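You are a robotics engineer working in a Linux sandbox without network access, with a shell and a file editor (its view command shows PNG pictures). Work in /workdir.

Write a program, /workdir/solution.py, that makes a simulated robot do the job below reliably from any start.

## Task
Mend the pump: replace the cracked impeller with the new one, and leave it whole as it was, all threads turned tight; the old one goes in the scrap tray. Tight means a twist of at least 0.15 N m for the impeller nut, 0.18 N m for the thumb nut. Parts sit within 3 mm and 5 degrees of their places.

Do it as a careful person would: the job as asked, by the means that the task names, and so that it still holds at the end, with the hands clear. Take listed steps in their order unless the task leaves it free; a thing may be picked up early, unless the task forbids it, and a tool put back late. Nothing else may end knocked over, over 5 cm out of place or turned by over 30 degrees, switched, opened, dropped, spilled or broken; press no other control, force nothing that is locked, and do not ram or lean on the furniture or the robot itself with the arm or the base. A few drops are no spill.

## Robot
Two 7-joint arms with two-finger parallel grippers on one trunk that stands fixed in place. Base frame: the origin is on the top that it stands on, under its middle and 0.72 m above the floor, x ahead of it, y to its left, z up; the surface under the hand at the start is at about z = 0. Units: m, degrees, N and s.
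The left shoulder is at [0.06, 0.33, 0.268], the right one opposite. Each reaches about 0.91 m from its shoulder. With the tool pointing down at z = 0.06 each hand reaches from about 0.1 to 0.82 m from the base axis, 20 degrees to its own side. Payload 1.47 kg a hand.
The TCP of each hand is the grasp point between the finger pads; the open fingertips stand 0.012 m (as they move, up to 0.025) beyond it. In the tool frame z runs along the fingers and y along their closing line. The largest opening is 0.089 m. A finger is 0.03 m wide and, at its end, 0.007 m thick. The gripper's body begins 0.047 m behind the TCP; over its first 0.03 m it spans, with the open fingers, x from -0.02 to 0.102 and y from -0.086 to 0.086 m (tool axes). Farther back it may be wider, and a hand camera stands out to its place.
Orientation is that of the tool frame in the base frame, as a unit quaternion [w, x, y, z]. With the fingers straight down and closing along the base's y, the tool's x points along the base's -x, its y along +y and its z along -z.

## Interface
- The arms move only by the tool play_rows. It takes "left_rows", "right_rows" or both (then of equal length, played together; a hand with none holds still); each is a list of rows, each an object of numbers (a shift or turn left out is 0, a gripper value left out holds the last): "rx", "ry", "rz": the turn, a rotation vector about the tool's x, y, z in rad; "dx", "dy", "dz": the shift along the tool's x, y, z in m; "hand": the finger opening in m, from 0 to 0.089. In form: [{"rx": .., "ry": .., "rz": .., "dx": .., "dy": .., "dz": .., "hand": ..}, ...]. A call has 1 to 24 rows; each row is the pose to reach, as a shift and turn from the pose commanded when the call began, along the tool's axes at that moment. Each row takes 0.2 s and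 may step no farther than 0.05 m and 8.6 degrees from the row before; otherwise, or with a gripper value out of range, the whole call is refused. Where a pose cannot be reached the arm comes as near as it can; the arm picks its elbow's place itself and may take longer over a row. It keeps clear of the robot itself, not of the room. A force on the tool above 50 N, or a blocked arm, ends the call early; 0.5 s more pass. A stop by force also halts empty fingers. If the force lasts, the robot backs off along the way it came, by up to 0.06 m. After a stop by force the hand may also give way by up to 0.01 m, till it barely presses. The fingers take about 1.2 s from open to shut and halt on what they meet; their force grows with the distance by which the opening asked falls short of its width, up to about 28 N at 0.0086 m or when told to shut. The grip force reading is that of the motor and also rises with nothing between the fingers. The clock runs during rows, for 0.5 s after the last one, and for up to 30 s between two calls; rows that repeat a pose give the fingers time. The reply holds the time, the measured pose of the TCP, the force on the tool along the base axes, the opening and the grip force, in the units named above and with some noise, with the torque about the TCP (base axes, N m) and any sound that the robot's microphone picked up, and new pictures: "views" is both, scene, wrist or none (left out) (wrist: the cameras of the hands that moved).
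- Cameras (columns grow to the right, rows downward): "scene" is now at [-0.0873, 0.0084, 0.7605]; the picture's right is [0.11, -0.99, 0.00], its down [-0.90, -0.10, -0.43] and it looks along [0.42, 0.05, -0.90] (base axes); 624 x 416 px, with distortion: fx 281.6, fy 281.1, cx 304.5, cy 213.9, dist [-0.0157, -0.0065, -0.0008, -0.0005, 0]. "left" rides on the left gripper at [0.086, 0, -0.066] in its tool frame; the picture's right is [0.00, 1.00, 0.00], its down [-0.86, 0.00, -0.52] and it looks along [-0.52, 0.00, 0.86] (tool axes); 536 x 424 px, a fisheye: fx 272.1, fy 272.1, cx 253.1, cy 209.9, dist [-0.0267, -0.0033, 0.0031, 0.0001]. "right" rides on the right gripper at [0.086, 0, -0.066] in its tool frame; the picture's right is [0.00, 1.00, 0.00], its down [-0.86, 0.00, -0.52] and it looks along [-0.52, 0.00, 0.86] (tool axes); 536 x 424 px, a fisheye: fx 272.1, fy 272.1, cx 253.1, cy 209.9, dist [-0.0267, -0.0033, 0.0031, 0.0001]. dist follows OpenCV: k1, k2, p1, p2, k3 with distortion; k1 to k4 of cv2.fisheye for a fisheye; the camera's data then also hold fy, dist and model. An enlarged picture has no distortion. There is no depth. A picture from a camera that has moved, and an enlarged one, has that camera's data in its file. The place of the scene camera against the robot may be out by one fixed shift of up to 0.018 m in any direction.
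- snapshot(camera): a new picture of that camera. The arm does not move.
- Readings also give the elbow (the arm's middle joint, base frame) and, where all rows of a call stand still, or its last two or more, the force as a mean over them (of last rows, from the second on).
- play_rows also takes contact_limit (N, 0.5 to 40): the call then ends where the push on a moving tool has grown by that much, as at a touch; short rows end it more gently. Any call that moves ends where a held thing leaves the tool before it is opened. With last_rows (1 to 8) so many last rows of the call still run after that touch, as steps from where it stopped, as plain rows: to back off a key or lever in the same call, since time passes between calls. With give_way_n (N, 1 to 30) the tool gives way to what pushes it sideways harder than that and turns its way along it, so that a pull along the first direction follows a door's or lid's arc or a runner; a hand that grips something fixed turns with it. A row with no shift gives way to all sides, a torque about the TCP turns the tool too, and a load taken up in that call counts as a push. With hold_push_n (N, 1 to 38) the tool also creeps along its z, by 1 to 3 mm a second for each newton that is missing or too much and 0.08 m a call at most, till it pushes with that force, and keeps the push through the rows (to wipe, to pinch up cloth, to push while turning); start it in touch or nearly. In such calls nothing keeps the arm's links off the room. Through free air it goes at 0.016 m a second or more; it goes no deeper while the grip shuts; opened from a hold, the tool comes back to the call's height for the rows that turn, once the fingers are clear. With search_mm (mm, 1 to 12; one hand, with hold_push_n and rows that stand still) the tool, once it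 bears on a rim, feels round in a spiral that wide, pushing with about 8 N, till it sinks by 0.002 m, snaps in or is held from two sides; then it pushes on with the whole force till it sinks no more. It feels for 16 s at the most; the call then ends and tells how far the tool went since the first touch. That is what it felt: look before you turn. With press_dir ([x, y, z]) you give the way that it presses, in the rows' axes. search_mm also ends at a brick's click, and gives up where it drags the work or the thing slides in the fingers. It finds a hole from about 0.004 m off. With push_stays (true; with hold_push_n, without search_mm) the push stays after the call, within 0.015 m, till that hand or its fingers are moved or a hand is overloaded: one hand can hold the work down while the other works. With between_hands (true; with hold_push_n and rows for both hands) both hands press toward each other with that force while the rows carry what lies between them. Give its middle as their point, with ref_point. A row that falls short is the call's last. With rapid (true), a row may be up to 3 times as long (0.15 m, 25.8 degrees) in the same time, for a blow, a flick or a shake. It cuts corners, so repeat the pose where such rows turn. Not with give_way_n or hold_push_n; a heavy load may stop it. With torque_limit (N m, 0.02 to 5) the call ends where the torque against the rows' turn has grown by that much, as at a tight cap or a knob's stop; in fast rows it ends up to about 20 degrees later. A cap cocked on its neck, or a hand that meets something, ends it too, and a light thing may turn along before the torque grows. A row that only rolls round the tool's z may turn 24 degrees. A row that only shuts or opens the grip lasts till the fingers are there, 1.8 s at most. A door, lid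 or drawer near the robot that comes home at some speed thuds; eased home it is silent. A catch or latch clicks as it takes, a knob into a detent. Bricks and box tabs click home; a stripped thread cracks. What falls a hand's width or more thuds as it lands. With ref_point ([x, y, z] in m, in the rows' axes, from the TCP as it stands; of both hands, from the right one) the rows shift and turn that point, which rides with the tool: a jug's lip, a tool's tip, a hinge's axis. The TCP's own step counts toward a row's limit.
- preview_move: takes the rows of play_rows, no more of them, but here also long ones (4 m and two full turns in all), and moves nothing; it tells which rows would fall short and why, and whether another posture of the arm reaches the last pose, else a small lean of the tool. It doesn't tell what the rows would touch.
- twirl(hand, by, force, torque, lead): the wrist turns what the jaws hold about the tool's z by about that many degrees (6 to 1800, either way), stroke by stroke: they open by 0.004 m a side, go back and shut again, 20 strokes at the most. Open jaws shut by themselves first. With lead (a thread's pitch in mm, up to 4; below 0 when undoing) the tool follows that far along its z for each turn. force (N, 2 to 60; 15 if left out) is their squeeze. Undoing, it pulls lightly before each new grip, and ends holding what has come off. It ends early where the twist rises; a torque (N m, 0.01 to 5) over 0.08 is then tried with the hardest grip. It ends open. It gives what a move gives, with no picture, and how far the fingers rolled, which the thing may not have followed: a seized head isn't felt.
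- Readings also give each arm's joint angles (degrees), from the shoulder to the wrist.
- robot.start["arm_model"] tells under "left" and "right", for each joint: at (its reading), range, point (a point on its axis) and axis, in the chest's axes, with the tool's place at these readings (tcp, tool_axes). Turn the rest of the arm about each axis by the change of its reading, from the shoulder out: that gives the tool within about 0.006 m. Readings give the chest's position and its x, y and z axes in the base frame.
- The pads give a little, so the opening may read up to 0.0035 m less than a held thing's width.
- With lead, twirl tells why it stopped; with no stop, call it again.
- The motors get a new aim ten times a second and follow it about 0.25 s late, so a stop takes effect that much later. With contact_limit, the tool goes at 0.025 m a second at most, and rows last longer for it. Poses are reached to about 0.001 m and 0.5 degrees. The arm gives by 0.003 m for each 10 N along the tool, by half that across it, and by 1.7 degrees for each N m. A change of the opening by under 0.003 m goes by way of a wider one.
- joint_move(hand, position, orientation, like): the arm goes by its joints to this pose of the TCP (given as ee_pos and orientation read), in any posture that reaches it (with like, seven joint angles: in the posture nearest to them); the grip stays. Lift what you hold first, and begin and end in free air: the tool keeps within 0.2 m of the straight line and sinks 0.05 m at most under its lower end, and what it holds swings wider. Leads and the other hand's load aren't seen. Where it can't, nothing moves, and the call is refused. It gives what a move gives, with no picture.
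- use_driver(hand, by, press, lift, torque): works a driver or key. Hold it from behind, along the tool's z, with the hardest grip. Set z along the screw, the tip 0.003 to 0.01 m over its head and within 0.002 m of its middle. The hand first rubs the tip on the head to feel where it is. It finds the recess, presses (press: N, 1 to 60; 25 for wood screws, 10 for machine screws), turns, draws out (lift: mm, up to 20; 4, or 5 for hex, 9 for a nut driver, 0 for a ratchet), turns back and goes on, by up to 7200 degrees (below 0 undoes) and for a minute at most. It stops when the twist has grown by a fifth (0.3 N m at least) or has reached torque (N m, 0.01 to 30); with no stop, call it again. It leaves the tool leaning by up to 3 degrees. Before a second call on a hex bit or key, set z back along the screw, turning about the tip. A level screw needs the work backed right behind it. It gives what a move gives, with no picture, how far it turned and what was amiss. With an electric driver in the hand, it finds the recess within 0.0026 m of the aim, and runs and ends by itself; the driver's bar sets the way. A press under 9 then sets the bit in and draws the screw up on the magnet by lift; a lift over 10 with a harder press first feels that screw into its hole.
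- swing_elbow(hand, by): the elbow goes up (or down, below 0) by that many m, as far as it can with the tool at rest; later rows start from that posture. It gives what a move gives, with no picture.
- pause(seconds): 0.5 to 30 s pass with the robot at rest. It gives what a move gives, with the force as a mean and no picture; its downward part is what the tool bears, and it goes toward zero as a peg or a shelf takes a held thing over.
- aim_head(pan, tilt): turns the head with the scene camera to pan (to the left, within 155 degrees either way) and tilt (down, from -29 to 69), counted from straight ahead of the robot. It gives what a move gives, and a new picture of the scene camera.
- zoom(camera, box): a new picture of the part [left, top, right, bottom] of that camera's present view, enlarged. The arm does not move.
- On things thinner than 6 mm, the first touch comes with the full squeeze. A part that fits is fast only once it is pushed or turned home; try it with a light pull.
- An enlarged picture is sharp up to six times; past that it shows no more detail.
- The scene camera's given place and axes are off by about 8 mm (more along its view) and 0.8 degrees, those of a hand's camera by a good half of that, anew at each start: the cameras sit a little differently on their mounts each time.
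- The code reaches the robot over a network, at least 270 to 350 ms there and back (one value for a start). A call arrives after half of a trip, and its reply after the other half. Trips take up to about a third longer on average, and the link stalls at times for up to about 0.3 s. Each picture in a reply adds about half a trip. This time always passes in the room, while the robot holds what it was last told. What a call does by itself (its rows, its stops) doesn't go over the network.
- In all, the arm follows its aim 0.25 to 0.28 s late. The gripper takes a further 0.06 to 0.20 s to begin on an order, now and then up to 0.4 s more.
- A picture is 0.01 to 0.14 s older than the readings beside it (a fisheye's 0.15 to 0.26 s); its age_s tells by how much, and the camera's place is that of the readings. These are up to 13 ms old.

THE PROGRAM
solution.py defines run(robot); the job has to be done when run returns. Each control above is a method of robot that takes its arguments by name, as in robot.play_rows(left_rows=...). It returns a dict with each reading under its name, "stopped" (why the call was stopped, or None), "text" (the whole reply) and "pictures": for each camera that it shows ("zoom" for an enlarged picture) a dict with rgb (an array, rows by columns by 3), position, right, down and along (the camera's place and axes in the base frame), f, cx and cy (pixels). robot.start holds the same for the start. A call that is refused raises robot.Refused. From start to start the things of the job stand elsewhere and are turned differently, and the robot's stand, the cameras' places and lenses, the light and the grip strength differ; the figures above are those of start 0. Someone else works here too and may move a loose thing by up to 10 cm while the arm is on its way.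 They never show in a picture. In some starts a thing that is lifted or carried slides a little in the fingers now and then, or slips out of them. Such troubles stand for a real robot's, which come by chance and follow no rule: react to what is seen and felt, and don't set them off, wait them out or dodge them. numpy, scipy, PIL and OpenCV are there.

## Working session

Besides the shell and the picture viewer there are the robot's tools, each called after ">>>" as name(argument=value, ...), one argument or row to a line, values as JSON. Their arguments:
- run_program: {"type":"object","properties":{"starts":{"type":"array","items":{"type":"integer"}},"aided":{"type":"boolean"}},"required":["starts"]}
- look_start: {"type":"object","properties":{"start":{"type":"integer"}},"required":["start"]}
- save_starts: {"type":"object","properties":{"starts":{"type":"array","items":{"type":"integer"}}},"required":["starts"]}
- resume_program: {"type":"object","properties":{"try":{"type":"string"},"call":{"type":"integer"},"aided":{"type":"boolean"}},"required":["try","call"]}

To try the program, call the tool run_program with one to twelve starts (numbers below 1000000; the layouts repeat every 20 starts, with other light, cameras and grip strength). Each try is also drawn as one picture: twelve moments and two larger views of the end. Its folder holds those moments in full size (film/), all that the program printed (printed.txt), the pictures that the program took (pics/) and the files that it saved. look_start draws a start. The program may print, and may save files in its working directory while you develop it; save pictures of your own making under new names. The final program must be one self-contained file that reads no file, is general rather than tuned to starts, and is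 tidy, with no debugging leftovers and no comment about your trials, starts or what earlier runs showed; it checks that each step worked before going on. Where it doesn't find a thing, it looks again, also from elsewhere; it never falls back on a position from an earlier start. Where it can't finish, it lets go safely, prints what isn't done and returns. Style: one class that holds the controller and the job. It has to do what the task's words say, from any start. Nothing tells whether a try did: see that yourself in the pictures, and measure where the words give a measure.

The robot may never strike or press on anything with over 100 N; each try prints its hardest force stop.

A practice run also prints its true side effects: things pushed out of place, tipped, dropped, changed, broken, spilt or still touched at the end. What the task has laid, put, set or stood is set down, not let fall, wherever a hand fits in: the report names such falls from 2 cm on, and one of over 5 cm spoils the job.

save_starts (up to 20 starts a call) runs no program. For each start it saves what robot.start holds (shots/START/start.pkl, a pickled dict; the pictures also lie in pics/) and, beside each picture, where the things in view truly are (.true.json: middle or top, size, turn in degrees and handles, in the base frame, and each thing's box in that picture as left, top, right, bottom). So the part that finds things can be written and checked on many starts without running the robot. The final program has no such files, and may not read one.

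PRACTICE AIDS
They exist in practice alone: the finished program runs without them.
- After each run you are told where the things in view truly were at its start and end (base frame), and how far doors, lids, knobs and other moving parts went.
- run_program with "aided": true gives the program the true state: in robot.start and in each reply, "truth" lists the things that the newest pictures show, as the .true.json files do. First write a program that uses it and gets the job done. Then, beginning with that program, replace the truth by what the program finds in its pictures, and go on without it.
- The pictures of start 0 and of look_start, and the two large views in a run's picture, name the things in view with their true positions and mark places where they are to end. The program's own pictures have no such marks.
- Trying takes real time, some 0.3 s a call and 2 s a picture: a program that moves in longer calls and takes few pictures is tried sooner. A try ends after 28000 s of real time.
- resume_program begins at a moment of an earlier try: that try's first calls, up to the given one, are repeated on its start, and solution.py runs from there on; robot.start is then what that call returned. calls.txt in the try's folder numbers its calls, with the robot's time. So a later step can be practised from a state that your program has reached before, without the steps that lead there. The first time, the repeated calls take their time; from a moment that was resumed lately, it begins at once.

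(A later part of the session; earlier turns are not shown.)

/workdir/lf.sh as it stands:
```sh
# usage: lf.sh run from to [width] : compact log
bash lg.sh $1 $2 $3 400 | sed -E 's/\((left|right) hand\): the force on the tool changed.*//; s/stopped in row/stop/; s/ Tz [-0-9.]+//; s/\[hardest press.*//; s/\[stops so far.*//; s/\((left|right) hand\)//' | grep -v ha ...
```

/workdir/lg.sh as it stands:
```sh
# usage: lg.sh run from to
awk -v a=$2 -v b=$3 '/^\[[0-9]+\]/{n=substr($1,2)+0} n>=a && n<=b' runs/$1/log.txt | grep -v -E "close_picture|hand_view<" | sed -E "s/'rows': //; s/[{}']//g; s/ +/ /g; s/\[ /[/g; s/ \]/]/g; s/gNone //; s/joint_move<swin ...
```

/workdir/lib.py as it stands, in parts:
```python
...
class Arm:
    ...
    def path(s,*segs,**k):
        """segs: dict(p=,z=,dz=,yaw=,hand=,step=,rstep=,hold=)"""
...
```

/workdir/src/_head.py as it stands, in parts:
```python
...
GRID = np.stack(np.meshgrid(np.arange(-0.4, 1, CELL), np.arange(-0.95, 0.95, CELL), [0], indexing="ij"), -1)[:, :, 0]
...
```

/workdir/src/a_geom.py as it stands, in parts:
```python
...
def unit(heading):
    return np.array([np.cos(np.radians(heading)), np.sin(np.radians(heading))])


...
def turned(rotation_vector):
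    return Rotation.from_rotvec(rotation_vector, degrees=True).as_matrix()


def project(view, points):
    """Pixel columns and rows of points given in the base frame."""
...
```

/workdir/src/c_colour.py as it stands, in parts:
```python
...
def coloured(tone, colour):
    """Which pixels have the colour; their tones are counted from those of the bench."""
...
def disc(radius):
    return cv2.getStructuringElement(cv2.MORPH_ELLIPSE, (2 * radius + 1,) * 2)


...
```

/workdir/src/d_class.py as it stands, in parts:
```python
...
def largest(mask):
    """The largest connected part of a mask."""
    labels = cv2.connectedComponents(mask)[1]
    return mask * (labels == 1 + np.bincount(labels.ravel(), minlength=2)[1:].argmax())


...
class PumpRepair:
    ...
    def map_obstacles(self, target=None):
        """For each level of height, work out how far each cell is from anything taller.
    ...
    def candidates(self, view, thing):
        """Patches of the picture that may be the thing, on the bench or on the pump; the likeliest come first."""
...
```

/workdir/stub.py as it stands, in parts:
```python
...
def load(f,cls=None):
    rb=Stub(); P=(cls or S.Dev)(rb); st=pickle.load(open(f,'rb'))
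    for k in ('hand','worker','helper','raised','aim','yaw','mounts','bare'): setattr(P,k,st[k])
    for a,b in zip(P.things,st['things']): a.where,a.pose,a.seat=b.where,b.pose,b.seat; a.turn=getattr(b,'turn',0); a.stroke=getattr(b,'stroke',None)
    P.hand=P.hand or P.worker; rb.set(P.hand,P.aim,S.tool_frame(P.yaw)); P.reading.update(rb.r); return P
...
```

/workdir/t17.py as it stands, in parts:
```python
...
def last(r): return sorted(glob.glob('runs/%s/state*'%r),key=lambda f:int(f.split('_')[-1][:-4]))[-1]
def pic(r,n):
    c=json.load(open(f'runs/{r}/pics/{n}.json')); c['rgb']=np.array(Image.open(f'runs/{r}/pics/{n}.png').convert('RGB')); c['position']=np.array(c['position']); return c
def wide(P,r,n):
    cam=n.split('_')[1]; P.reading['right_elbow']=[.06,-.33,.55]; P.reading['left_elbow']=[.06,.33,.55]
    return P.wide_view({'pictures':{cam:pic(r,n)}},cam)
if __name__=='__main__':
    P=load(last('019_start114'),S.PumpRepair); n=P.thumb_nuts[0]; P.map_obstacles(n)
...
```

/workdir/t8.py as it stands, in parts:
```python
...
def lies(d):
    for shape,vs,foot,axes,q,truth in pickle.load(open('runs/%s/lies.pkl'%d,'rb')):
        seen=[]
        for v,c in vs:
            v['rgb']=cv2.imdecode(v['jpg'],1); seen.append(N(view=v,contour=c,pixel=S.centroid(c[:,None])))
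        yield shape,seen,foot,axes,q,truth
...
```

```bash
cd /workdir && ls runs/020_start0/pics | head -8; cat > t23.py <<'E'
import pickle,sys
for shape,vs,foot,axes,q,truth in pickle.load(open('runs/%s/lies.pkl'%sys.argv[1],'rb')):
    print(shape,[(n.split()[-2][:3]+n.split()[-1][:1],[int(x*1000) for x in t['centre']]) for n,t in truth.items() if 'centre' in t and any(k in n for k in sys.argv[2:])])
E
python3 t23.py 020_start0 guard; cat t13.py; ls runs/020_start10 | grep map; ls runs/020_start1 | grep map;  ls runs/020_start15 | grep map; bash lf.sh 020_start0 336 368 110
```

```text
000_left.json
000_left.png
000_right.json
000_right.png
000_scene.json
000_scene.png
004_scene.json
004_scene.png
thumb nut [('impg', [170, 113, 117])]
guard [('impg', [275, -247, 44])]
impeller [('impg', [275, -247, 44])]
thumb nut [('impg', [275, -247, 44])]
thumb nut [('impg', [275, -247, 44])]
thumb nut [('impg', [275, -247, 44])]
thumb nut [('impg', [234, -176, 44])]
# maps from states: args run:call ...
from stub import *
import glob; np.set_printoptions(precision=3)
T=[]
for a in sys.argv[1:]:
    r,n=a.split(':'); st=[f for f in sorted(glob.glob('runs/%s/state*'%r),key=lambda f:int(f.split('_')[-1][:-4])) if int(f.split('_')[-1][:-4])<=int(n)][-1]
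    P=load(st,S.PumpRepair); P.map_obstacles(); H=np.minimum(P.heights,.33)
    im=cv2.applyColorMap((H/.33*255).astype(np.uint8)[::-1,::-1],2); im[P.bare[::-1,::-1]]=im[P.bare[::-1,::-1]]*.7+70
    px=lambda q:(int((.95-q[1])/.005),int((1-q[0])/.005)); cv2.line(im,px(P.aim),px(P.aim[:2]+.1*S.unit(P.yaw)),(255,255,255))
    print(st,P.hand,P.aim,P.yaw,P.clearance([*P.aim,P.yaw]),[(t.where,None if t.pose is None else (t.pose[:2]*1000).astype(int).tolist()) for t in P.things]); T.append(im[10:250])
c=min(4,len(T)); T+=[T[0]*0]*(-len(T)%c); M=np.vstack([np.hstack(T[i:i+c]) for i in range(0,len(T),c)]); cv2.imwrite('pics/m.png',cv2.resize(M,None,fx=4//c,fy=4//c,interpolation=0) if c>1 else cv2.resize(M,None,fx=2,fy=2,interpolation=0))
map_033.png
map_512.png
map_029.png
map_031.png
map_598.png
map_840.png
[336] 715 lift<draw_out CL: 14,6 [0. 0. -30. -0.] r [123.6 6.3 58.3] yaw -134 F [-0.8,-0.2,-0.1] gap 28.0 
[337] 717 lift<back_off 5 [0. 0. -75. -0.] r [124.4 5.8 133.1] yaw -134 F [-0.2,-0.1,-0.5] gap 28.0 
[338] 723 JM<travel r [180.6 -26.2 120.8] yaw -12 F [-0.2,0.2,-1.3] gap 28.0 q [65 -18 2 154 1 43 79] 
[339] 725 JM<travel r [222.6 -62.5 110.1] yaw -12 F [-0.3,-0.2,0.3] gap 28.0 q [61 -19 -2 158 -1 41 71] 
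[340] 726 JM<travel r [259.7 -110.3 98.3] yaw -12 F [-0.6,-0.1,-0.8] gap 28.0 q [46 -21 1 161 1 39 58] 
[341] 729 lay_down<rescue 9 [0. 0. 0. -0. 50.] r [259.5 -110.4 98.2] yaw -12 F [-0.3,0.1,-0.6] gap 28.0 q [19 
[342] 733 lift<lower CL: 4,17 [-63.6 0. 53.4 -0.] r [260.5 -110.4 33.9] yaw -12 F [-1.1,0.3,-1.5] gap 28.0 q [
[343] 735 lift<set_down 4 g0.046 [46. 0. -38.6 -0.] r [259.4 -111.2 94.2] yaw -12 F [0.9,-0.9,-0.2] gap 45.8 q
[344] 737 lift<back_off 4 [50.6 0. -42.5 -0.] r [259.2 -109.3 160.3] yaw -12 F [0.3,-0.3,-0.5] gap 45.8 q [36 
[345] 739 back_off<set_down 9 [0. 0. 0. -0. -50.] r [259.7 -109.8 160.3] yaw -12 F [-0.3,-0.5,-0.2] gap 45.8 q
[348] 744 JM<travel r [259.7 -110. 159.9] yaw -96 F [0.5,-0.2,-0.3] gap 70.0 q [44 -29 3 156 1 53 142] 
[349] 746 JM<travel r [279. -122.2 119.9] yaw -96 F [-0.3,-0.2,-0.1] gap 70.0 q [42 -23 1 159 0 44 138] 
[350] 747 JM<travel r [286.7 -130.7 99.8] yaw -96 F [0.4,-0.1,-0.5] gap 70.0 q [41 -20 0 160 0 39 137] 
[352] 750 JM<travel r [286.7 -130.7 249.2] yaw -96 F [-0.9,-0.9,0.5] gap 70.0 q [43 -34 -1 144 -1 70 138] 
[353] 752 JM<travel r [309.6 -116. 249.3] yaw -50 F [0.1,-0.3,0.2] gap 70.0 q [38 -28 1 140 0 68 90] 
[354] 753 JM<travel r [311.7 -116.9 249.6] yaw -26 F [-0.5,0.1,0.0] gap 70.0 q [39 -28 0 140 0 68 65] 
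[356] 756 JM<travel r [306.8 -89. 240.4] yaw 44 F [0.1,0.4,0.4] gap 70.0 q [43 -24 1 138 0 66 0] 
[358] 759 JM<travel r [296.8 -86.6 285.7] yaw 69 F [0.5,0.0,-0.3] gap 70.0 q [45 -27 0 133 0 73 -23] 
[359] 761 JM<travel r [278.3 -84.1 285.6] yaw 114 F [0.3,0.7,-0.1] gap 70.0 q [48 -29 0 134 0 74 -66] 
[360] 762 JM<travel r [278.2 -83.1 215.5] yaw 114 F [-0.8,0.3,-0.7] gap 70.0 q [47 -26 0 144 0 62 -65] 
[362] 766 JM<travel r [278.4 -83.5 215.5] yaw -176 F [0.3,0.5,1.3] gap 70.0 q [49 -27 0 144 0 62 -135] 
[363] 767 JM<travel r [264.1 -108.3 106.2] yaw -176 F [-0.4,-0.6,-0.4] gap 70.0 q [48 -21 -1 160 0 41 -136] 
[364] 768 JM<travel r [264. -108.8 96.3] yaw -176 F [0.5,0.1,0.1] gap 70.0 q [48 -19 -1 161 0 38 -136] 
 LIE 6 thumb nut 5 foot [289.1 -106.5 19.1] lean 180 head -179 q 0.95 [([0.288,-0.107,0.01],180)]
[366] 773 JM<travel r [264.4 -108.8 246.2] yaw -176 F [-0.4,-0.3,-0.5] gap 70.0 q [48 -34 -1 145 0 69 -136] 
[367] 780 JM<travel r [284.1 -114.5 246.] yaw -121 F [0.3,0.3,-0.4] gap 70.0 q [43 -32 0 143 0 68 164] 
[368] 781 JM<travel r [284.5 -114.4 120.7] yaw -121 F [-0.2,1.1,-0.2] gap 70.0 q [41 -21 2 157 1 44 163] 
```

```bash
cd /workdir && python3 t13.py 020_start1:100 020_start1:590 020_start10:100 020_start10:258 020_start15:100 020_start15:700 020_start14:380 020_start17:400 | cut -c1-330
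```

```text
runs/020_start1/state_068.pkl right [ 0.16  -0.05   0.086] -64.65382405805333 [0.044] [('bench', [159, -50]), ('pump', [213, 157]), ('pump', [169, 112]), ('pump', [169, 112]), ('pump', [169, 112]), ('bench', [206, -136]), ('bench', [450, 371])]
runs/020_start1/state_535.pkl right [ 0.3   -0.301  0.087] 96.90063354792088 [0.044] [('bench', [299, -300]), ('bench', [274, -20]), ('bench', [403, -153]), ('bench', [219, -9]), ('pump', [169, 112]), ('bench', [180, -131]), ('bench', [450, 371])]
runs/020_start10/state_072.pkl right [0.32  0.01  0.087] 157.59464336859145 [0.055] [('bench', [321, 9]), ('pump', [240, 262]), ('pump', [240, 199]), ('pump', [240, 199]), ('pump', [240, 199]), ('bench', [211, -55]), ('bench', [257, 578])]
runs/020_start10/state_232.pkl right [ 0.255 -0.051  0.157] 185.9428024166235 [0.091] [('bench', [321, 9]), ('bench', [379, 130]), ('bench', [195, 51]), ('bench', [420, 67]), ('pump', [240, 199]), ('lost', [254, -51]), ('bench', [257, 578])]
runs/020_start15/state_071.pkl left [ 0.24  -0.05   0.087] 55.34617594194681 [0.051] [('bench', [241, -50]), ('pump', [263, -250]), ('pump', [219, -205]), ('pump', [219, -205]), ('pump', [219, -205]), ('bench', [121, -43]), ('bench', [475, -485])]
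runs/020_start15/state_609.pkl left [ 0.224 -0.026  0.159] 7.510550741834052 [0.049] [('lost', [209, -101]), ('bench', [380, -170]), ('bench', [135, 91]), ('lost', [223, -26]), ('pump', [219, -205]), ('bench', [116, -79]), ('bench', [475, -485])]
runs/020_start14/state_297.pkl right [ 0.169 -0.056  0.177] 193.09646904727555 [0.019] [('lost', [169, -55]), ('bench', [299, 189]), ('bench', [297, -63]), ('bench', [319, 108]), ('pump', [168, 42]), ('bench', [18, -156]), ('bench', [445, 302])]
runs/020_start17/state_398.pkl right [-0.099 -0.139  0.128] 129.759933042723 [0.013] [('bench', [219, -49]), ('bench', [299, 190]), ('bench', [301, -273]), ('bench', [220, -109]), ('pump', [134, 78]), ('lost', [96, -116]), ('bench', [412, 338])]
```

View /workdir/pics/m.png

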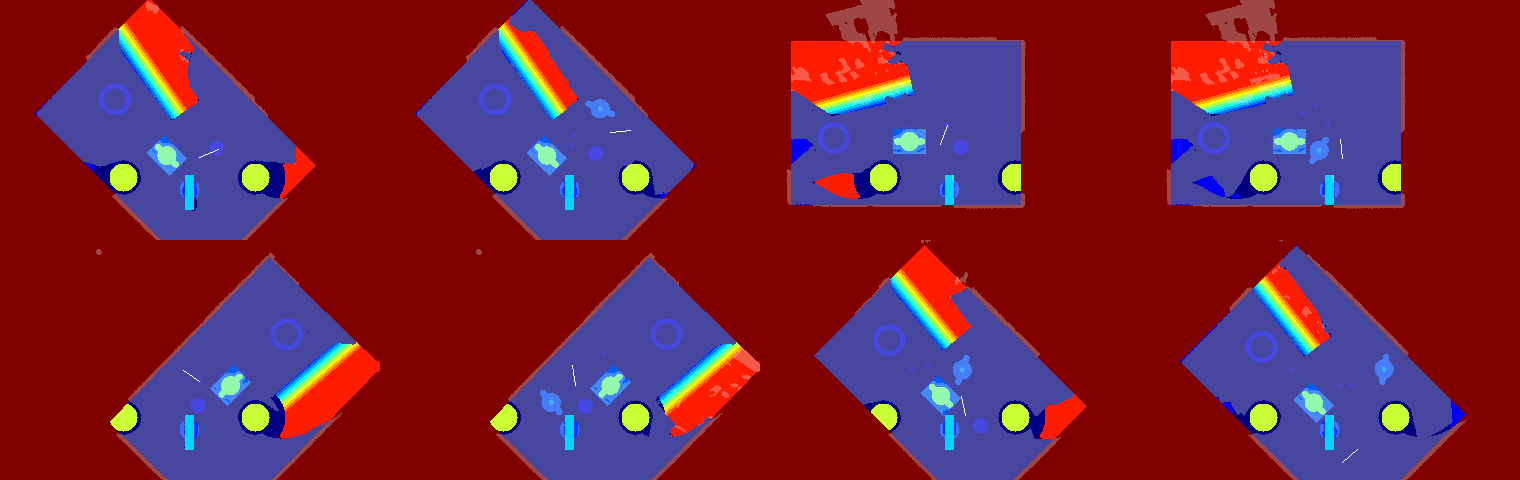

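```bash
cd /workdir && cat > t24.py <<'E'
from t17 import *
import os
r='020_start1'; P=load(last(r),S.PumpRepair); P.map_obstacles()
T=json.load(open(glob.glob('shots/1/pics/*scene.true.json')[0])); T=T if isinstance(T,list) else T.get('things',T); t=[x for x in T if x['name']=='leaflet'][0]; print(t)
fs=sorted(glob.glob('runs/%s/pics/*_right.png'%r)); ks=[os.path.basename(f)[:-4] for f in fs]
ks=[k for k in ks if np.linalg.norm(pic(r,k)['position'][:2]-[.42,-.03])<.13][-5:]+['006_scene']; print(ks); out=[]
A=S.turned([0,0,-145]); c=np.array([.559,.14,0])
for k in ks:
    v=wide(P,r,k); im=v['rgb'].copy()
    for poly in ([[210,-96,0],[-210,-96,0],[-210,96,0],[210,96,0]],[[210,-96,0],[210,28,265],[-210,28,265],[-210,-96,0]]):
        q=np.array(poly+poly[:1])/1000@A.T+c; q=np.concatenate([np.linspace(a,b,20) for a,b in zip(q,q[1:])]); ok=(q-v['position'])@v['axes'][:,2]>.02
        for u in S.project(v,q[ok]): cv2.circle(im,(int(u[0]),int(u[1])),1,(0,255,0),-1)
    out.append(cv2.resize(im,(500,380)))
out+=[out[0]*0]*(6-len(out)); cv2.imwrite('pics/m.png',np.vstack([np.hstack(out[:3]),np.hstack(out[3:])])[...,::-1])
E
python3 t24.py
```

```text
{'name': 'leaflet', 'centre': [0.559, 0.14, 0.133], 'size': [0.42, 0.193, 0.265], 'yaw': -145.0, 'tilt': 0, 'foot_top_z': [0.0, 0.265], 'box': [258, 38, 361, 206]}
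['679_right', '724_right', '728_right', '760_right', '764_right', '006_scene']
```

View /workdir/pics/m.png

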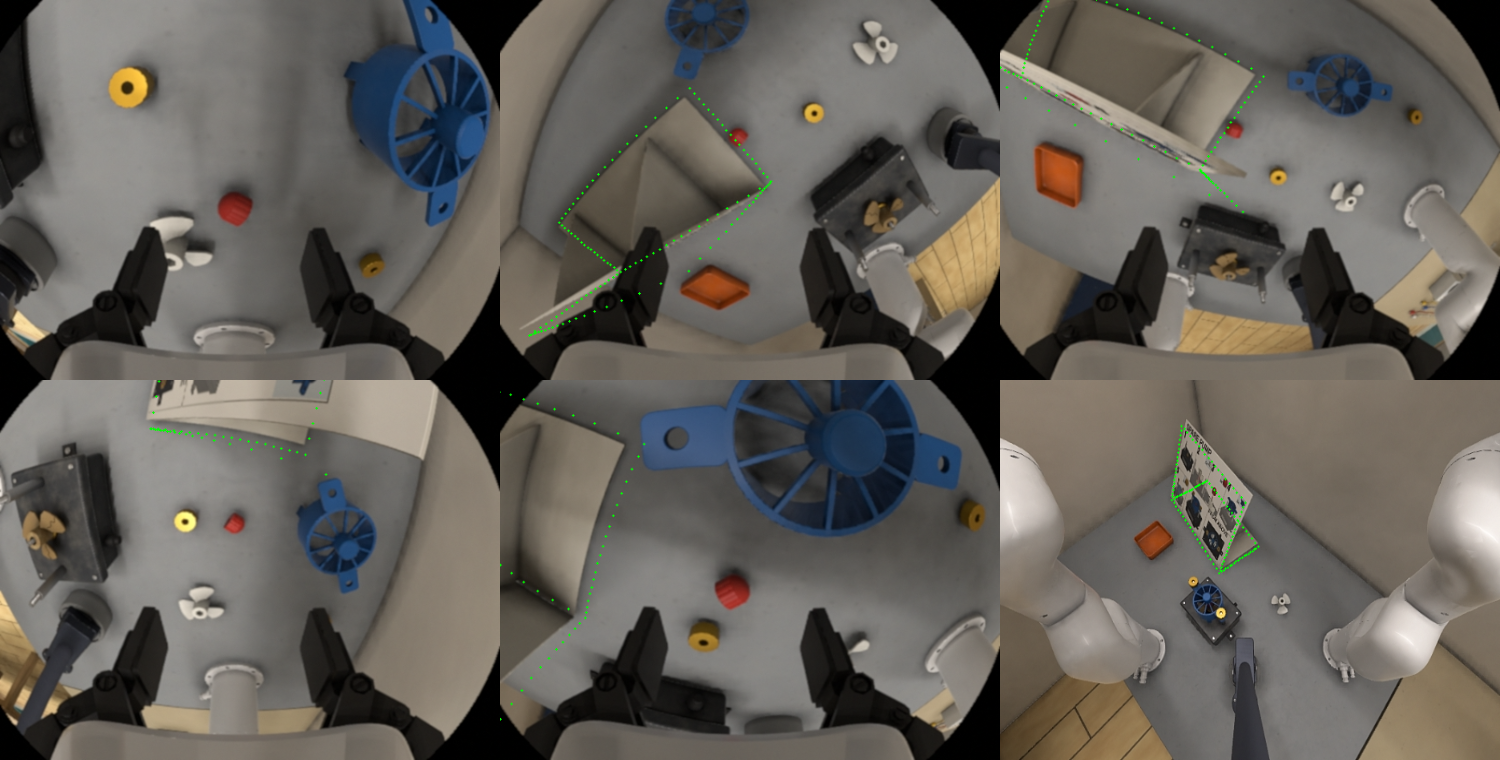

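```bash
cd /workdir && cat > t25.py <<'E'
from t17 import *
rows=[]
for d in sorted(glob.glob('runs/01[5679]_*')+glob.glob('runs/020_*')):
    st=sorted(glob.glob(d+'/state*'))
    if len(st)<4: continue
    P=load(st[2],S.PumpRepair); c=P.guard.seat; u=S.unit(c[3]); w=S.unit(c[3]+90); w=w*np.sign(w[0]); out=[]
    for k in (2,5,8):
        known=P.bare.copy()
        m=S.largest(cv2.morphologyEx(cv2.morphologyEx(known.astype(np.uint8),cv2.MORPH_OPEN,S.disc(2)),cv2.MORPH_OPEN,S.disc(k)))
        co=cv2.boxPoints(cv2.minAreaRect(cv2.findNonZero(m)))[:,::-1]*S.CELL+S.GRID[0,0,:2]-c[:2]
        out.append((np.r_[np.sort(co@w)[[2,3,0,1]],np.sort(co@u)[[2,3,0,1]]]*1000).astype(int))
    rows.append(out)
    if out[0][1]>512 or out[0][5]>612: print(d,*out)
R_=np.array(rows)
for i in range(3): print(np.percentile(R_[:,i],[0,5,50,95,100],axis=0).astype(int))
E
python3 t25.py
```

```text
runs/015_start0 [ 501  505 -333 -328  632  635 -584 -581] [ 500  504 -333 -328  630  633 -582 -579] [ 499  503 -333 -328  630  633 -582 -579]
runs/015_start10 [ 517  521 -337 -333  608  611 -576 -573] [ 517  521 -337 -333  608  611 -576 -573] [ 517  521 -337 -333  608  611 -576 -573]
runs/015_start13 [ 501  508 -338 -331  612  617 -577 -572] [ 501  508 -338 -331  612  617 -577 -572] [ 501  508 -338 -331  607  612 -577 -572]
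runs/015_start15 [ 321  335 -502 -488  613  622 -582 -573] [ 319  333 -502 -488  609  619 -581 -571] [ 319  332 -501 -488  609  618 -580 -571]
runs/015_start16 [ 510  511 -327 -326  616  617 -574 -573] [ 503  504 -327 -326  616  617 -574 -573] [ 496  497 -327 -326  613  614 -571 -570]
runs/015_start17 [ 515  516 -347 -346  641  642 -603 -602] [ 511  512 -347 -346  634  634 -603 -602] [ 511  520 -350 -341  358  366 -604 -596]
runs/015_start18 [ 497  523 -346 -320  611  629 -590 -572] [ 493  524 -348 -317  607  629 -588 -566] [ 503  512 -338 -328  612  618 -582 -576]
runs/015_start19 [ 532  547 -337 -322  607  618 -582 -571] [ 497  512 -337 -322  608  618 -581 -571] [ 497  512 -337 -322  608  618 -581 -571]
runs/015_start4 [ 507  525 -339 -321  625  638 -590 -578] [ 502  527 -345 -319  618  636 -591 -573] [ 516  520 -328 -324  611  614 -583 -580]
runs/015_start6 [ 495  504 -341 -333  613  619 -591 -585] [ 497  498 -333 -332  612  613 -589 -588] [ 497  498 -333 -332  609  610 -589 -588]
runs/015_start9 [ 513  516 -335 -332  618  620 -583 -581] [ 504  518 -340 -325  610  620 -587 -577] [ 509  512 -331 -328  611  613 -583 -581]
runs/016_start0 [ 500  508 -330 -322  633  638 -586 -580] [ 497  504 -330 -322  630  635 -582 -577] [ 497  504 -330 -322  630  635 -582 -577]
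runs/016_start1 [ 514  515 -337 -336  638  638 -581 -581] [ 514  515 -337 -336  634  635 -578 -577] [ 514  515 -337 -336  634  635 -578 -577]
runs/016_start11 [ 481  505 -337 -313  602  619 -579 -563] [ 486  500 -334 -319  604  615 -573 -563] [ 480  499 -336 -317  442  457 -578 -562]
runs/016_start18 [ 490  529 -353 -314  608  635 -592 -565] [ 496  520 -345 -321  610  627 -586 -569] [ 496  520 -344 -321  610  627 -586 -569]
runs/016_start2 [ 491  514 -344 -320  610  626 -583 -567] [ 498  503 -336 -331  614  618 -576 -573] [ 489  514 -343 -318  607  624 -584 -566]
runs/016_start4 [ 505  526 -341 -320  624  638 -591 -577] [ 501  527 -345 -319  617  636 -591 -573] [ 515  520 -329 -324  607  611 -583 -579]
runs/016_start5 [ 484  506 -343 -320  606  622 -574 -558] [ 485  502 -339 -322  608  620 -571 -559] [ 482  503 -342 -320  606  621 -572 -557]
runs/016_start7 [ 495  520 -343 -318  611  629 -580 -562] [ 511  512 -333 -332  449  451 -572 -570] [ 497  513 -341 -325  332  346 -578 -563]
runs/016_start8 [ 509  513 -331 -328  631  634 -577 -574] [ 509  513 -331 -328  628  630 -577 -574] [ 408  602 -418 -225  275  443 -676 -508]
runs/017_start0 [ 501  507 -329 -323  634  638 -585 -581] [ 498  503 -329 -323  631  634 -581 -577] [ 498  503 -329 -323  631  634 -581 -577]
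runs/017_start1 [ 514  515 -341 -339  637  639 -581 -580] [ 514  515 -338 -336  637  639 -578 -577] [ 514  515 -338 -336  634  635 -578 -577]
runs/017_start10 [ 518  520 -336 -334  609  611 -575 -573] [ 518  520 -336 -334  609  611 -575 -573] [ 518  531 -337 -324  602  611 -579 -569]
runs/017_start12 [ 504  515 -334 -323  623  631 -580 -572] [ 502  514 -331 -319  621  629 -580 -571] [ 502  514 -331 -319  621  629 -579 -571]
runs/017_start15 [ 318  336 -505 -487  610  622 -582 -569] [ 313  334 -506 -485  598  613 -582 -567] [ 316  332 -502 -486  599  610 -580 -569]
runs/017_start17 [ 515  515 -347 -346  641  641 -603 -602] [ 507  518 -352 -342  634  642 -608 -601] [ 511  512 -343 -343  634  634 -603 -602]
runs/017_start18 [ 491  528 -352 -315  609  635 -590 -564] [ 507  507 -334 -333  619  620 -578 -578] [ 507  507 -334 -333  616  616 -578 -578]
runs/017_start3 [ 499  503 -338 -334  621  624 -584 -581] [ 499  503 -338 -334  621  624 -580 -577] [ 499  503 -338 -334  621  624 -580 -577]
runs/017_start4 [ 505  525 -341 -321  624  638 -591 -577] [ 503  525 -343 -320  619  635 -591 -575] [ 512  516 -328 -324  611  614 -583 -580]
runs/017_start7 [ 499  518 -341 -321  616  629 -577 -564] [ 495  519 -342 -318  608  625 -579 -562] [ 495  518 -342 -318  593  610 -579 -562]
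runs/017_start8 [ 510  512 -331 -328  628  630 -576 -574] [ 510  512 -331 -328  628  630 -576 -574] [ 510  512 -331 -328  628  630 -576 -574]
runs/019_start100 [ 506  508 -338 -336  630  631 -586 -584] [ 503  504 -338 -336  630  631 -586 -584] [ 503  504 -338 -336  630  631 -586 -584]
runs/019_start102 [ 492  494 -327 -326  625  627 -576 -574] [ 492  494 -327 -326  608  609 -576 -574] [ 492  494 -327 -326  604  605 -576 -574]
runs/019_start105 [ 489  496 -330 -323  622  626 -580 -575] [ 489  496 -330 -323  622  626 -576 -571] [ 486  493 -330 -323  600  605 -576 -571]
runs/019_start106 [ 206  789 -509   73  284  674 -785 -395] [ 212  778 -500   65  282  662 -778 -399] [ 217  771 -493   60  279  652 -774 -401]
runs/019_start109 [ 494  504 -336 -325  619  627 -582 -574] [ 494  504 -336 -325  616  623 -582 -574] [ 494  504 -336 -325  616  623 -582 -574]
runs/019_start111 [ 491  516 -339 -313  595  613 -581 -563] [ 501  505 -325 -321  604  606 -573 -570] [ 501  505 -325 -321  600  603 -573 -570]
runs/019_start114 [ 482  514 -349 -317  607  630 -582 -559] [ 482  514 -348 -315  605  628 -582 -559] [ 485  510 -345 -320  606  624 -578 -560]
runs/019_start116 [ 506  519 -342 -328  617  626 -572 -563] [ 507  518 -338 -328  617  624 -570 -563] [ 500  518 -341 -323  615  628 -572 -559]
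runs/019_start117 [ 495  506 -333 -321  616  624 -576 -568] [ 499  500 -327 -326  616  617 -568 -567] [ 499  500 -327 -326  616  617 -568 -567]
runs/020_start0 [ 502  505 -327 -325  636  638 -583 -581] [ 499  502 -327 -325  632  634 -579 -578] [ 499  502 -327 -325  632  634 -579 -578]
runs/020_start1 [ 514  515 -337 -336  638  638 -581 -581] [ 514  515 -337 -336  638  638 -578 -577] [ 514  515 -337 -336  634  634 -578 -577]
runs/020_start10 [ 516  522 -338 -332  608  613 -576 -571] [ 516  522 -338 -332  608  613 -576 -571] [ 520  530 -336 -326  603  611 -578 -570]
runs/020_start11 [ 486  500 -332 -318  607  616 -576 -566] [ 492  494 -328 -326  610  611 -568 -567] [ 487  494 -329 -323  605  609 -571 -566]
runs/020_start15 [ 318  337 -506 -487  610  623 -582 -569] [ 318  335 -503 -486  598  610 -581 -569] [ 315  333 -503 -485  598  611 -581 -568]
runs/020_start17 [ 513  517 -349 -344  635  639 -604 -601] [ 509  514 -349 -344  632  635 -604 -601] [ 509  514 -345 -341  632  635 -604 -601]
runs/020_start18 [ 493  525 -350 -317  610  633 -590 -568] [ 500  517 -342 -325  613  625 -586 -574] [ 507  507 -334 -333  616  616 -582 -582]
runs/020_start3 [ 498  502 -339 -335  622  624 -583 -580] [ 498  502 -335 -331  622  624 -579 -577] [ 498  502 -335 -331  622  624 -579 -577]
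runs/020_start4 [ 505  526 -341 -319  624  639 -590 -575] [ 514  521 -330 -323  628  633 -583 -579] [ 514  521 -329 -323  607  612 -583 -579]
runs/020_start6 [ 493  505 -344 -331  612  620 -592 -584] [ 496  498 -334 -332  612  614 -589 -587] [ 496  498 -334 -332  609  611 -589 -587]
runs/020_start8 [ 511  511 -330 -329  629  630 -575 -575] [ 511  511 -330 -329  629  630 -575 -575] [ 511  511 -330 -329  629  630 -575 -575]
[[ 206  335 -509 -501  284  606 -785 -602]
 [ 320  338 -502 -487  602  610 -603 -587]
 [ 499  511 -338 -327  614  626 -582 -573]
 [ 516  528 -327 -313  638  639 -573 -561]
 [ 532  789 -327   73  641  674 -567 -395]]
[[ 212  333 -506 -499  282  451 -778 -602]
 [ 318  339 -502 -485  598  606 -603 -589]
 [ 499  507 -336 -328  612  623 -579 -573]
 [ 514  525 -327 -317  634  638 -569 -561]
 [ 518  778 -325   65  638  662 -567 -399]]
[[ 217  332 -503 -501  275  346 -774 -602]
 [ 318  338 -501 -485  354  454 -604 -589]
 [ 498  507 -336 -326  609  614 -579 -573]
 [ 516  530 -326 -317  634  635 -570 -558]
 [ 520  771 -325   60  634  652 -567 -401]]
```

```bash
cd /workdir && cat > t25.py <<'E'
from t17 import *
def rims(seen,pump):
    out=[]
    for heading in pump[3]+np.arange(0,360,90):
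        depths=(S.GRID[...,:2]-pump[:2])@S.unit(heading)
        counts=np.histogram(depths[seen>0],np.arange(0,1.5,.01))[0]
        ends=(counts[3:]<.4*counts[:-3])|(counts[3:]<12)
        out.append(int(10*(ends.argmax()+3)))
    return out
rows=[]
for d in sorted(glob.glob('runs/01[5679]_*')+glob.glob('runs/020_*')):
    st=sorted(glob.glob(d+'/state*'))
    if len(st)<4: continue
    P=load(st[2],S.PumpRepair); c=P.guard.seat
    m=cv2.morphologyEx(P.bare.astype(np.uint8),cv2.MORPH_OPEN,S.disc(2)); r=rims(m,c); r=[r[0],r[2],*sorted(r[1::2])]; rows.append(r)
    if max(abs(np.array(r)-[600,570,330,500]))>15: print(d,r)
print(np.percentile(rows,[0,5,50,95,100],axis=0))
E
python3 t25.py; python3 t13.py 019_start106:100 019_start106:400 >/dev/null
```

```text
runs/015_start0 [630, 580, 330, 500]
runs/015_start10 [610, 580, 330, 520]
runs/015_start13 [620, 580, 330, 500]
runs/015_start17 [640, 600, 220, 510]
runs/015_start19 [620, 580, 330, 500]
runs/015_start4 [610, 580, 320, 520]
runs/015_start6 [610, 590, 330, 500]
runs/016_start0 [630, 580, 330, 500]
runs/016_start1 [640, 580, 340, 520]
runs/016_start13 [620, 580, 330, 500]
runs/016_start18 [620, 580, 340, 510]
runs/016_start2 [620, 580, 340, 500]
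runs/016_start4 [620, 590, 330, 520]
runs/016_start7 [320, 570, 330, 510]
runs/016_start8 [630, 570, 330, 510]
runs/017_start0 [620, 580, 330, 500]
runs/017_start1 [630, 580, 330, 510]
runs/017_start10 [600, 580, 330, 520]
runs/017_start12 [610, 580, 310, 510]
runs/017_start17 [620, 600, 340, 510]
runs/017_start3 [620, 580, 320, 500]
runs/017_start4 [610, 580, 320, 520]
runs/017_start8 [620, 570, 310, 510]
runs/019_start100 [630, 590, 320, 510]
runs/019_start102 [610, 580, 310, 490]
runs/019_start105 [610, 580, 310, 490]
runs/019_start106 [330, 580, 330, 510]
runs/019_start109 [620, 580, 320, 500]
runs/019_start116 [620, 570, 330, 510]
runs/019_start117 [610, 570, 310, 500]
runs/020_start0 [620, 580, 320, 500]
runs/020_start1 [620, 580, 330, 520]
runs/020_start10 [600, 580, 330, 520]
runs/020_start14 [600, 570, 310, 500]
runs/020_start17 [620, 600, 350, 510]
runs/020_start3 [620, 580, 320, 500]
runs/020_start4 [610, 580, 320, 520]
runs/020_start6 [600, 590, 330, 500]
runs/020_start8 [620, 570, 310, 510]
[[320.  560.  220.  490. ]
 [598.5 570.  310.  490. ]
 [610.  580.  330.  500. ]
 [630.  591.5 340.  520. ]
 [640.  600.  350.  520. ]]
```

View /workdir/pics/m.png

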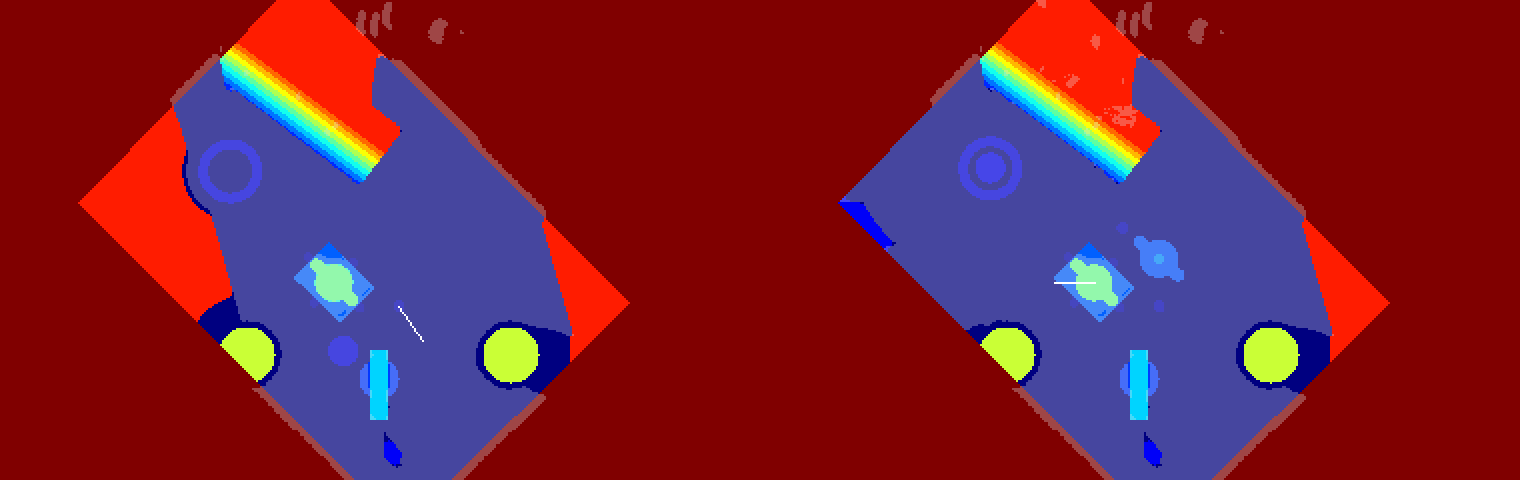

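```bash
cd /workdir && sed -i 's/ends=(counts\[3:\]<.4\*counts\[:-3\])|(counts\[3:\]<12)/ends=counts[3:]<np.maximum(.2*counts[:-3],5)/; s/c=P.guard.seat$/c=P.guard.seat; P.map_obstacles()/; s/\[600,570,330,500\]))>15/[615,580,330,505]))>21/' t25.py && python3 t25.py; bash lf.sh 020_start15 318 345 120; bash lf.sh 020_start15 606 616 120
```

```text
runs/015_start10 [620, 580, 330, 750]
runs/015_start17 [640, 600, 350, 520]
runs/016_start1 [640, 580, 340, 520]
runs/017_start1 [640, 580, 340, 520]
runs/017_start10 [610, 580, 330, 750]
runs/017_start17 [640, 600, 350, 520]
runs/020_start1 [640, 580, 340, 520]
runs/020_start10 [610, 580, 330, 750]
runs/020_start17 [640, 610, 350, 520]
[[600.  570.  320.  490. ]
 [600.  570.  320.  498.5]
 [620.  580.  330.  510. ]
 [640.  591.5 341.5 554.5]
 [640.  610.  350.  750. ]]
[318] 724 JM<travel l [241.4 -50.1 87.] yaw 86 F [-0.2,0.1,-0.6] gap 70.3 q [56 4 7 137 -1 38 150] 
 FIT 23 thumb nut at [240.7 -50.1 -1.] d [-0.3 0.1 -1.] [-63.1 1.4 -0.3] q 0.91
[320] 726 grasp<pick_up 2 g0.043 [0.5 -0.3 0. -0.] l [240. -49. 86.8] yaw 85 F [-0.2,-1.0,-1.0] gap 42.5 
[321] 729 lift<lower CL: 5,12 [0. 0. 60. -0.] l [240.5 -49.3 26.7] yaw 85 F [-0.4,-0.3,-0.9] gap 42.5 
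[322] 731 shut_on<grasp 1 g0 [0. 0. 0. -0.] l [240.7 -49.8 26.8] yaw 85 F [-0.2,0.2,-0.2] gap 27.5 
[323] 732 lift<back_off 2 [0. 0. -20. -0.] l [240.8 -49.8 47.3] yaw 85 F [0.3,0.1,-0.8] gap 27.5 
[324] 734 JM<travel l [233.5 -75. 96.9] yaw 73 F [0.1,0.0,-0.5] gap 27.5 q [62 6 4 133 -1 40 140] 
[325] 735 JM<travel l [224. -90.9 143.7] yaw 73 F [-0.2,0.8,-0.4] gap 27.5 q [63 2 5 128 0 48 142] 
[326] 736 JM<travel l [209.2 -101.8 201.7] yaw 73 F [0.2,1.0,0.2] gap 27.5 q [63 0 7 122 0 58 144] 
TOSS near thumb nut [209.1 -101.8 201. 73.2] 0
[327] 738 toss<attempt 1 g0.06 [0. 0. 0. -0.] l [209.4 -101.8 201.4] yaw 73 F [0.4,-0.9,-1.5] gap 59.5 
Done: toss
STEP recover near thumb nut call 327
[330] 742 JM<travel l [232.7 -153.6 197.3] yaw 68 F [0.4,-0.4,0.2] gap 69.3 q [69 10 1 109 0 60 138] 
[332] 745 JM<travel l [247.6 -178.4 197.8] yaw -2 F [-0.4,0.5,0.5] gap 69.3 q [66 15 3 102 0 62 68] 
[334] 748 JM<travel l [225.2 -232.9 195.3] yaw -74 F [-0.9,-0.7,-0.1] gap 69.3 q [71 24 2 90 -1 65 0] 
 REFUSED joint_move hand: left,position: [0.19759611557267545,-0.2239660025099755,0.19487468457409496],orientation: [0.0
[336] 753 JM<travel l [197.2 -195.1 195.1] yaw 147 F [0.8,0.2,-0.3] gap 69.3 q [71 15 3 103 -1 61 -137] 
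 LIE 5 thumb nut 2 foot [226.3 -207.6 66.1] lean 56 head -170 q 0.45 [([0.356,-0.175,0.014],90)]
[338] 756 JM<travel l [208.9 -101.8 419.7] yaw 169 F [0.0,0.3,-0.6] gap 69.3 q [67 -1 3 86 0 94 -120] 
[340] 760 JM<travel l [208.7 -101.9 419.3] yaw -71 F [0.2,-0.2,0.7] gap 69.3 q [63 -1 7 86 0 94 0] 
[342] 764 JM<travel l [209. -101.7 419.8] yaw 49 F [-0.3,-0.5,-0.3] gap 69.3 q [59 -1 10 86 0 94 119] 
[344] 768 JM<travel l [304. 39.1 419.5] yaw -50 F [-0.7,0.0,-0.3] gap 69.3 q [52 -16 -1 102 0 94 0] 
[345] 771 joint_raise_arms<head_views l [239.9 115.9 984.9] yaw 65 F [0.4,0.0,1.1] gap 69.3 q [48 2 3 5 -2 82 0] 

[606] 1372 shut_on<grasp 1 g0 [0. 0. 0. -0.] l [219.7 10.2 28.1] yaw -64 F [-0.4,0.3,0.4] gap 24.4 
[607] 1373 lift<back_off 2 [0. 0. -20. -0.] l [219.7 9.5 47.4] yaw -64 F [0.1,0.2,-0.5] gap 24.4 
[608] 1376 JM<travel l [224.1 -26.3 158.9] yaw 7 F [0.7,-0.3,0.2] gap 24.4 q [62 -9 2 139 0 50 72] 
TOSS impeller nut [223.5 -26.3 158.7 7.5] 0
[609] 1378 toss<attempt 1 g0.06 [0. 0. 0. -0.] l [223.8 -26. 158.5] yaw 7 F [-0.3,-1.2,0.3] gap 60.0 [heard: thud]
Done: toss
STEP recover impeller nut call 609
[612] 1383 JM<travel l [303.8 39.3 420.2] yaw -50 F [-0.1,1.3,-0.2] gap 70.2 q [52 -16 -2 102 0 94 0] 
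[613] 1386 joint_raise_arms<use l [240.3 115.3 985.] yaw -70 F [-0.1,0.6,0.0] gap 70.2 q [49 1 2 6 -2 81 0] 
[614] 1389 JM<use r [304.4 -38.9 419.9] yaw 50 F [-0.4,0.0,-0.5] gap 69.8 q [48 -16 1 102 0 94 0] 
[615] 1394 JM<travel r [304.4 -38.8 419.6] yaw -154 F [-0.2,0.9,1.3] gap 69.8 q [49 -16 0 102 0 94 -156] 
[616] 1395 JM<travel r [231.7 99. 168.2] yaw -154 F [0.5,-0.3,-1.1] gap 69.8 q [56 2 12 124 0 53 -137] 
```

```bash
cd /workdir && cat > t26.py <<'E'
# wide pictures after a call: args run call part_index [n] ; draws candidates (green) and raw mask (magenta)
from t17 import *
import os,re
def state(r,n): return [f for f in sorted(glob.glob('runs/%s/state*'%r),key=lambda f:int(f.split('_')[-1][:-4])) if int(f.split('_')[-1][:-4])<=int(n)][-1]
def pics_after(r,call):
    calls=[int(l.split()[0][1:-1]) for l in open('runs/%s/log.txt'%r) if re.match(r'\[\d+\] \d+ (hand_view|head_views|close_picture)',l)]
    ks=sorted((os.path.basename(f)[:-4] for f in glob.glob('runs/%s/pics/*.png'%r) if '/000_' not in f),key=lambda k:int(k.split('_')[0]))
    assert len(ks)==len(calls),(len(ks),len(calls))
    return [(c,k) for c,k in zip(calls,ks) if c>=call]
def show(r,call,idx,n=3,skip=0):
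    P=load(state(r,call),S.PumpRepair); P.map_obstacles(); th=P.things[idx]; out=[]
    for c,k in [x for x in pics_after(r,call) if 'zoom' not in x[1]][skip:skip+n]:
        v=wide(P,r,k); im=v['rgb'].copy()
        if th.colour!='white': cv2.drawContours(im,cv2.findContours(S.coloured(v['tone'],th.colour).astype(np.uint8),1,1)[0],-1,(255,0,255))
        cs=P.candidates(v,th)
        for p in cs: cv2.polylines(im,[p.contour],True,(0,255,0))
        print(r,c,k,[(p.place.round(3).tolist(),round(float(p.on_bench),2)) for p in cs][:3]); im=cv2.resize(im,(500,380)); cv2.putText(im,'%s %d'%(r,c),(5,20),0,.6,(255,255,0),2); out.append(im)
    return out
if __name__=='__main__':
    out=sum([show(a.split(':')[0],*map(int,a.split(':')[1:])) for a in sys.argv[1:]],[]); out+=[out[0]*0]*(-len(out)%3)
    cv2.imwrite('pics/m.png',np.vstack([np.hstack(out[i:i+3]) for i in range(0,len(out),3)])[...,::-1])
E
python3 t26.py 020_start15:328:0:3 020_start15:610:3:3 020_start14:298:0:3
```

```text
020_start15 328 375_left [([0.222, -0.177, 0.11], 0.01)]
020_start15 331 378_left [([0.227, -0.182, 0.11], 0.0)]
020_start15 333 380_left [([0.238, -0.206, 0.11], 0.0)]
020_start15 610 671_left [([0.255, 0.109, 0.013], 1.0)]
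020_start15 618 679_right [([0.265, 0.112, 0.013], 1.0)]
020_start15 625 687_left [([0.252, 0.107, 0.013], 1.0)]
020_start14 298 345_right [([0.419, -0.304, 0.011], 0.99)]
020_start14 301 348_right [([0.42, -0.308, 0.011], 1.0)]
020_start14 303 350_right []
```

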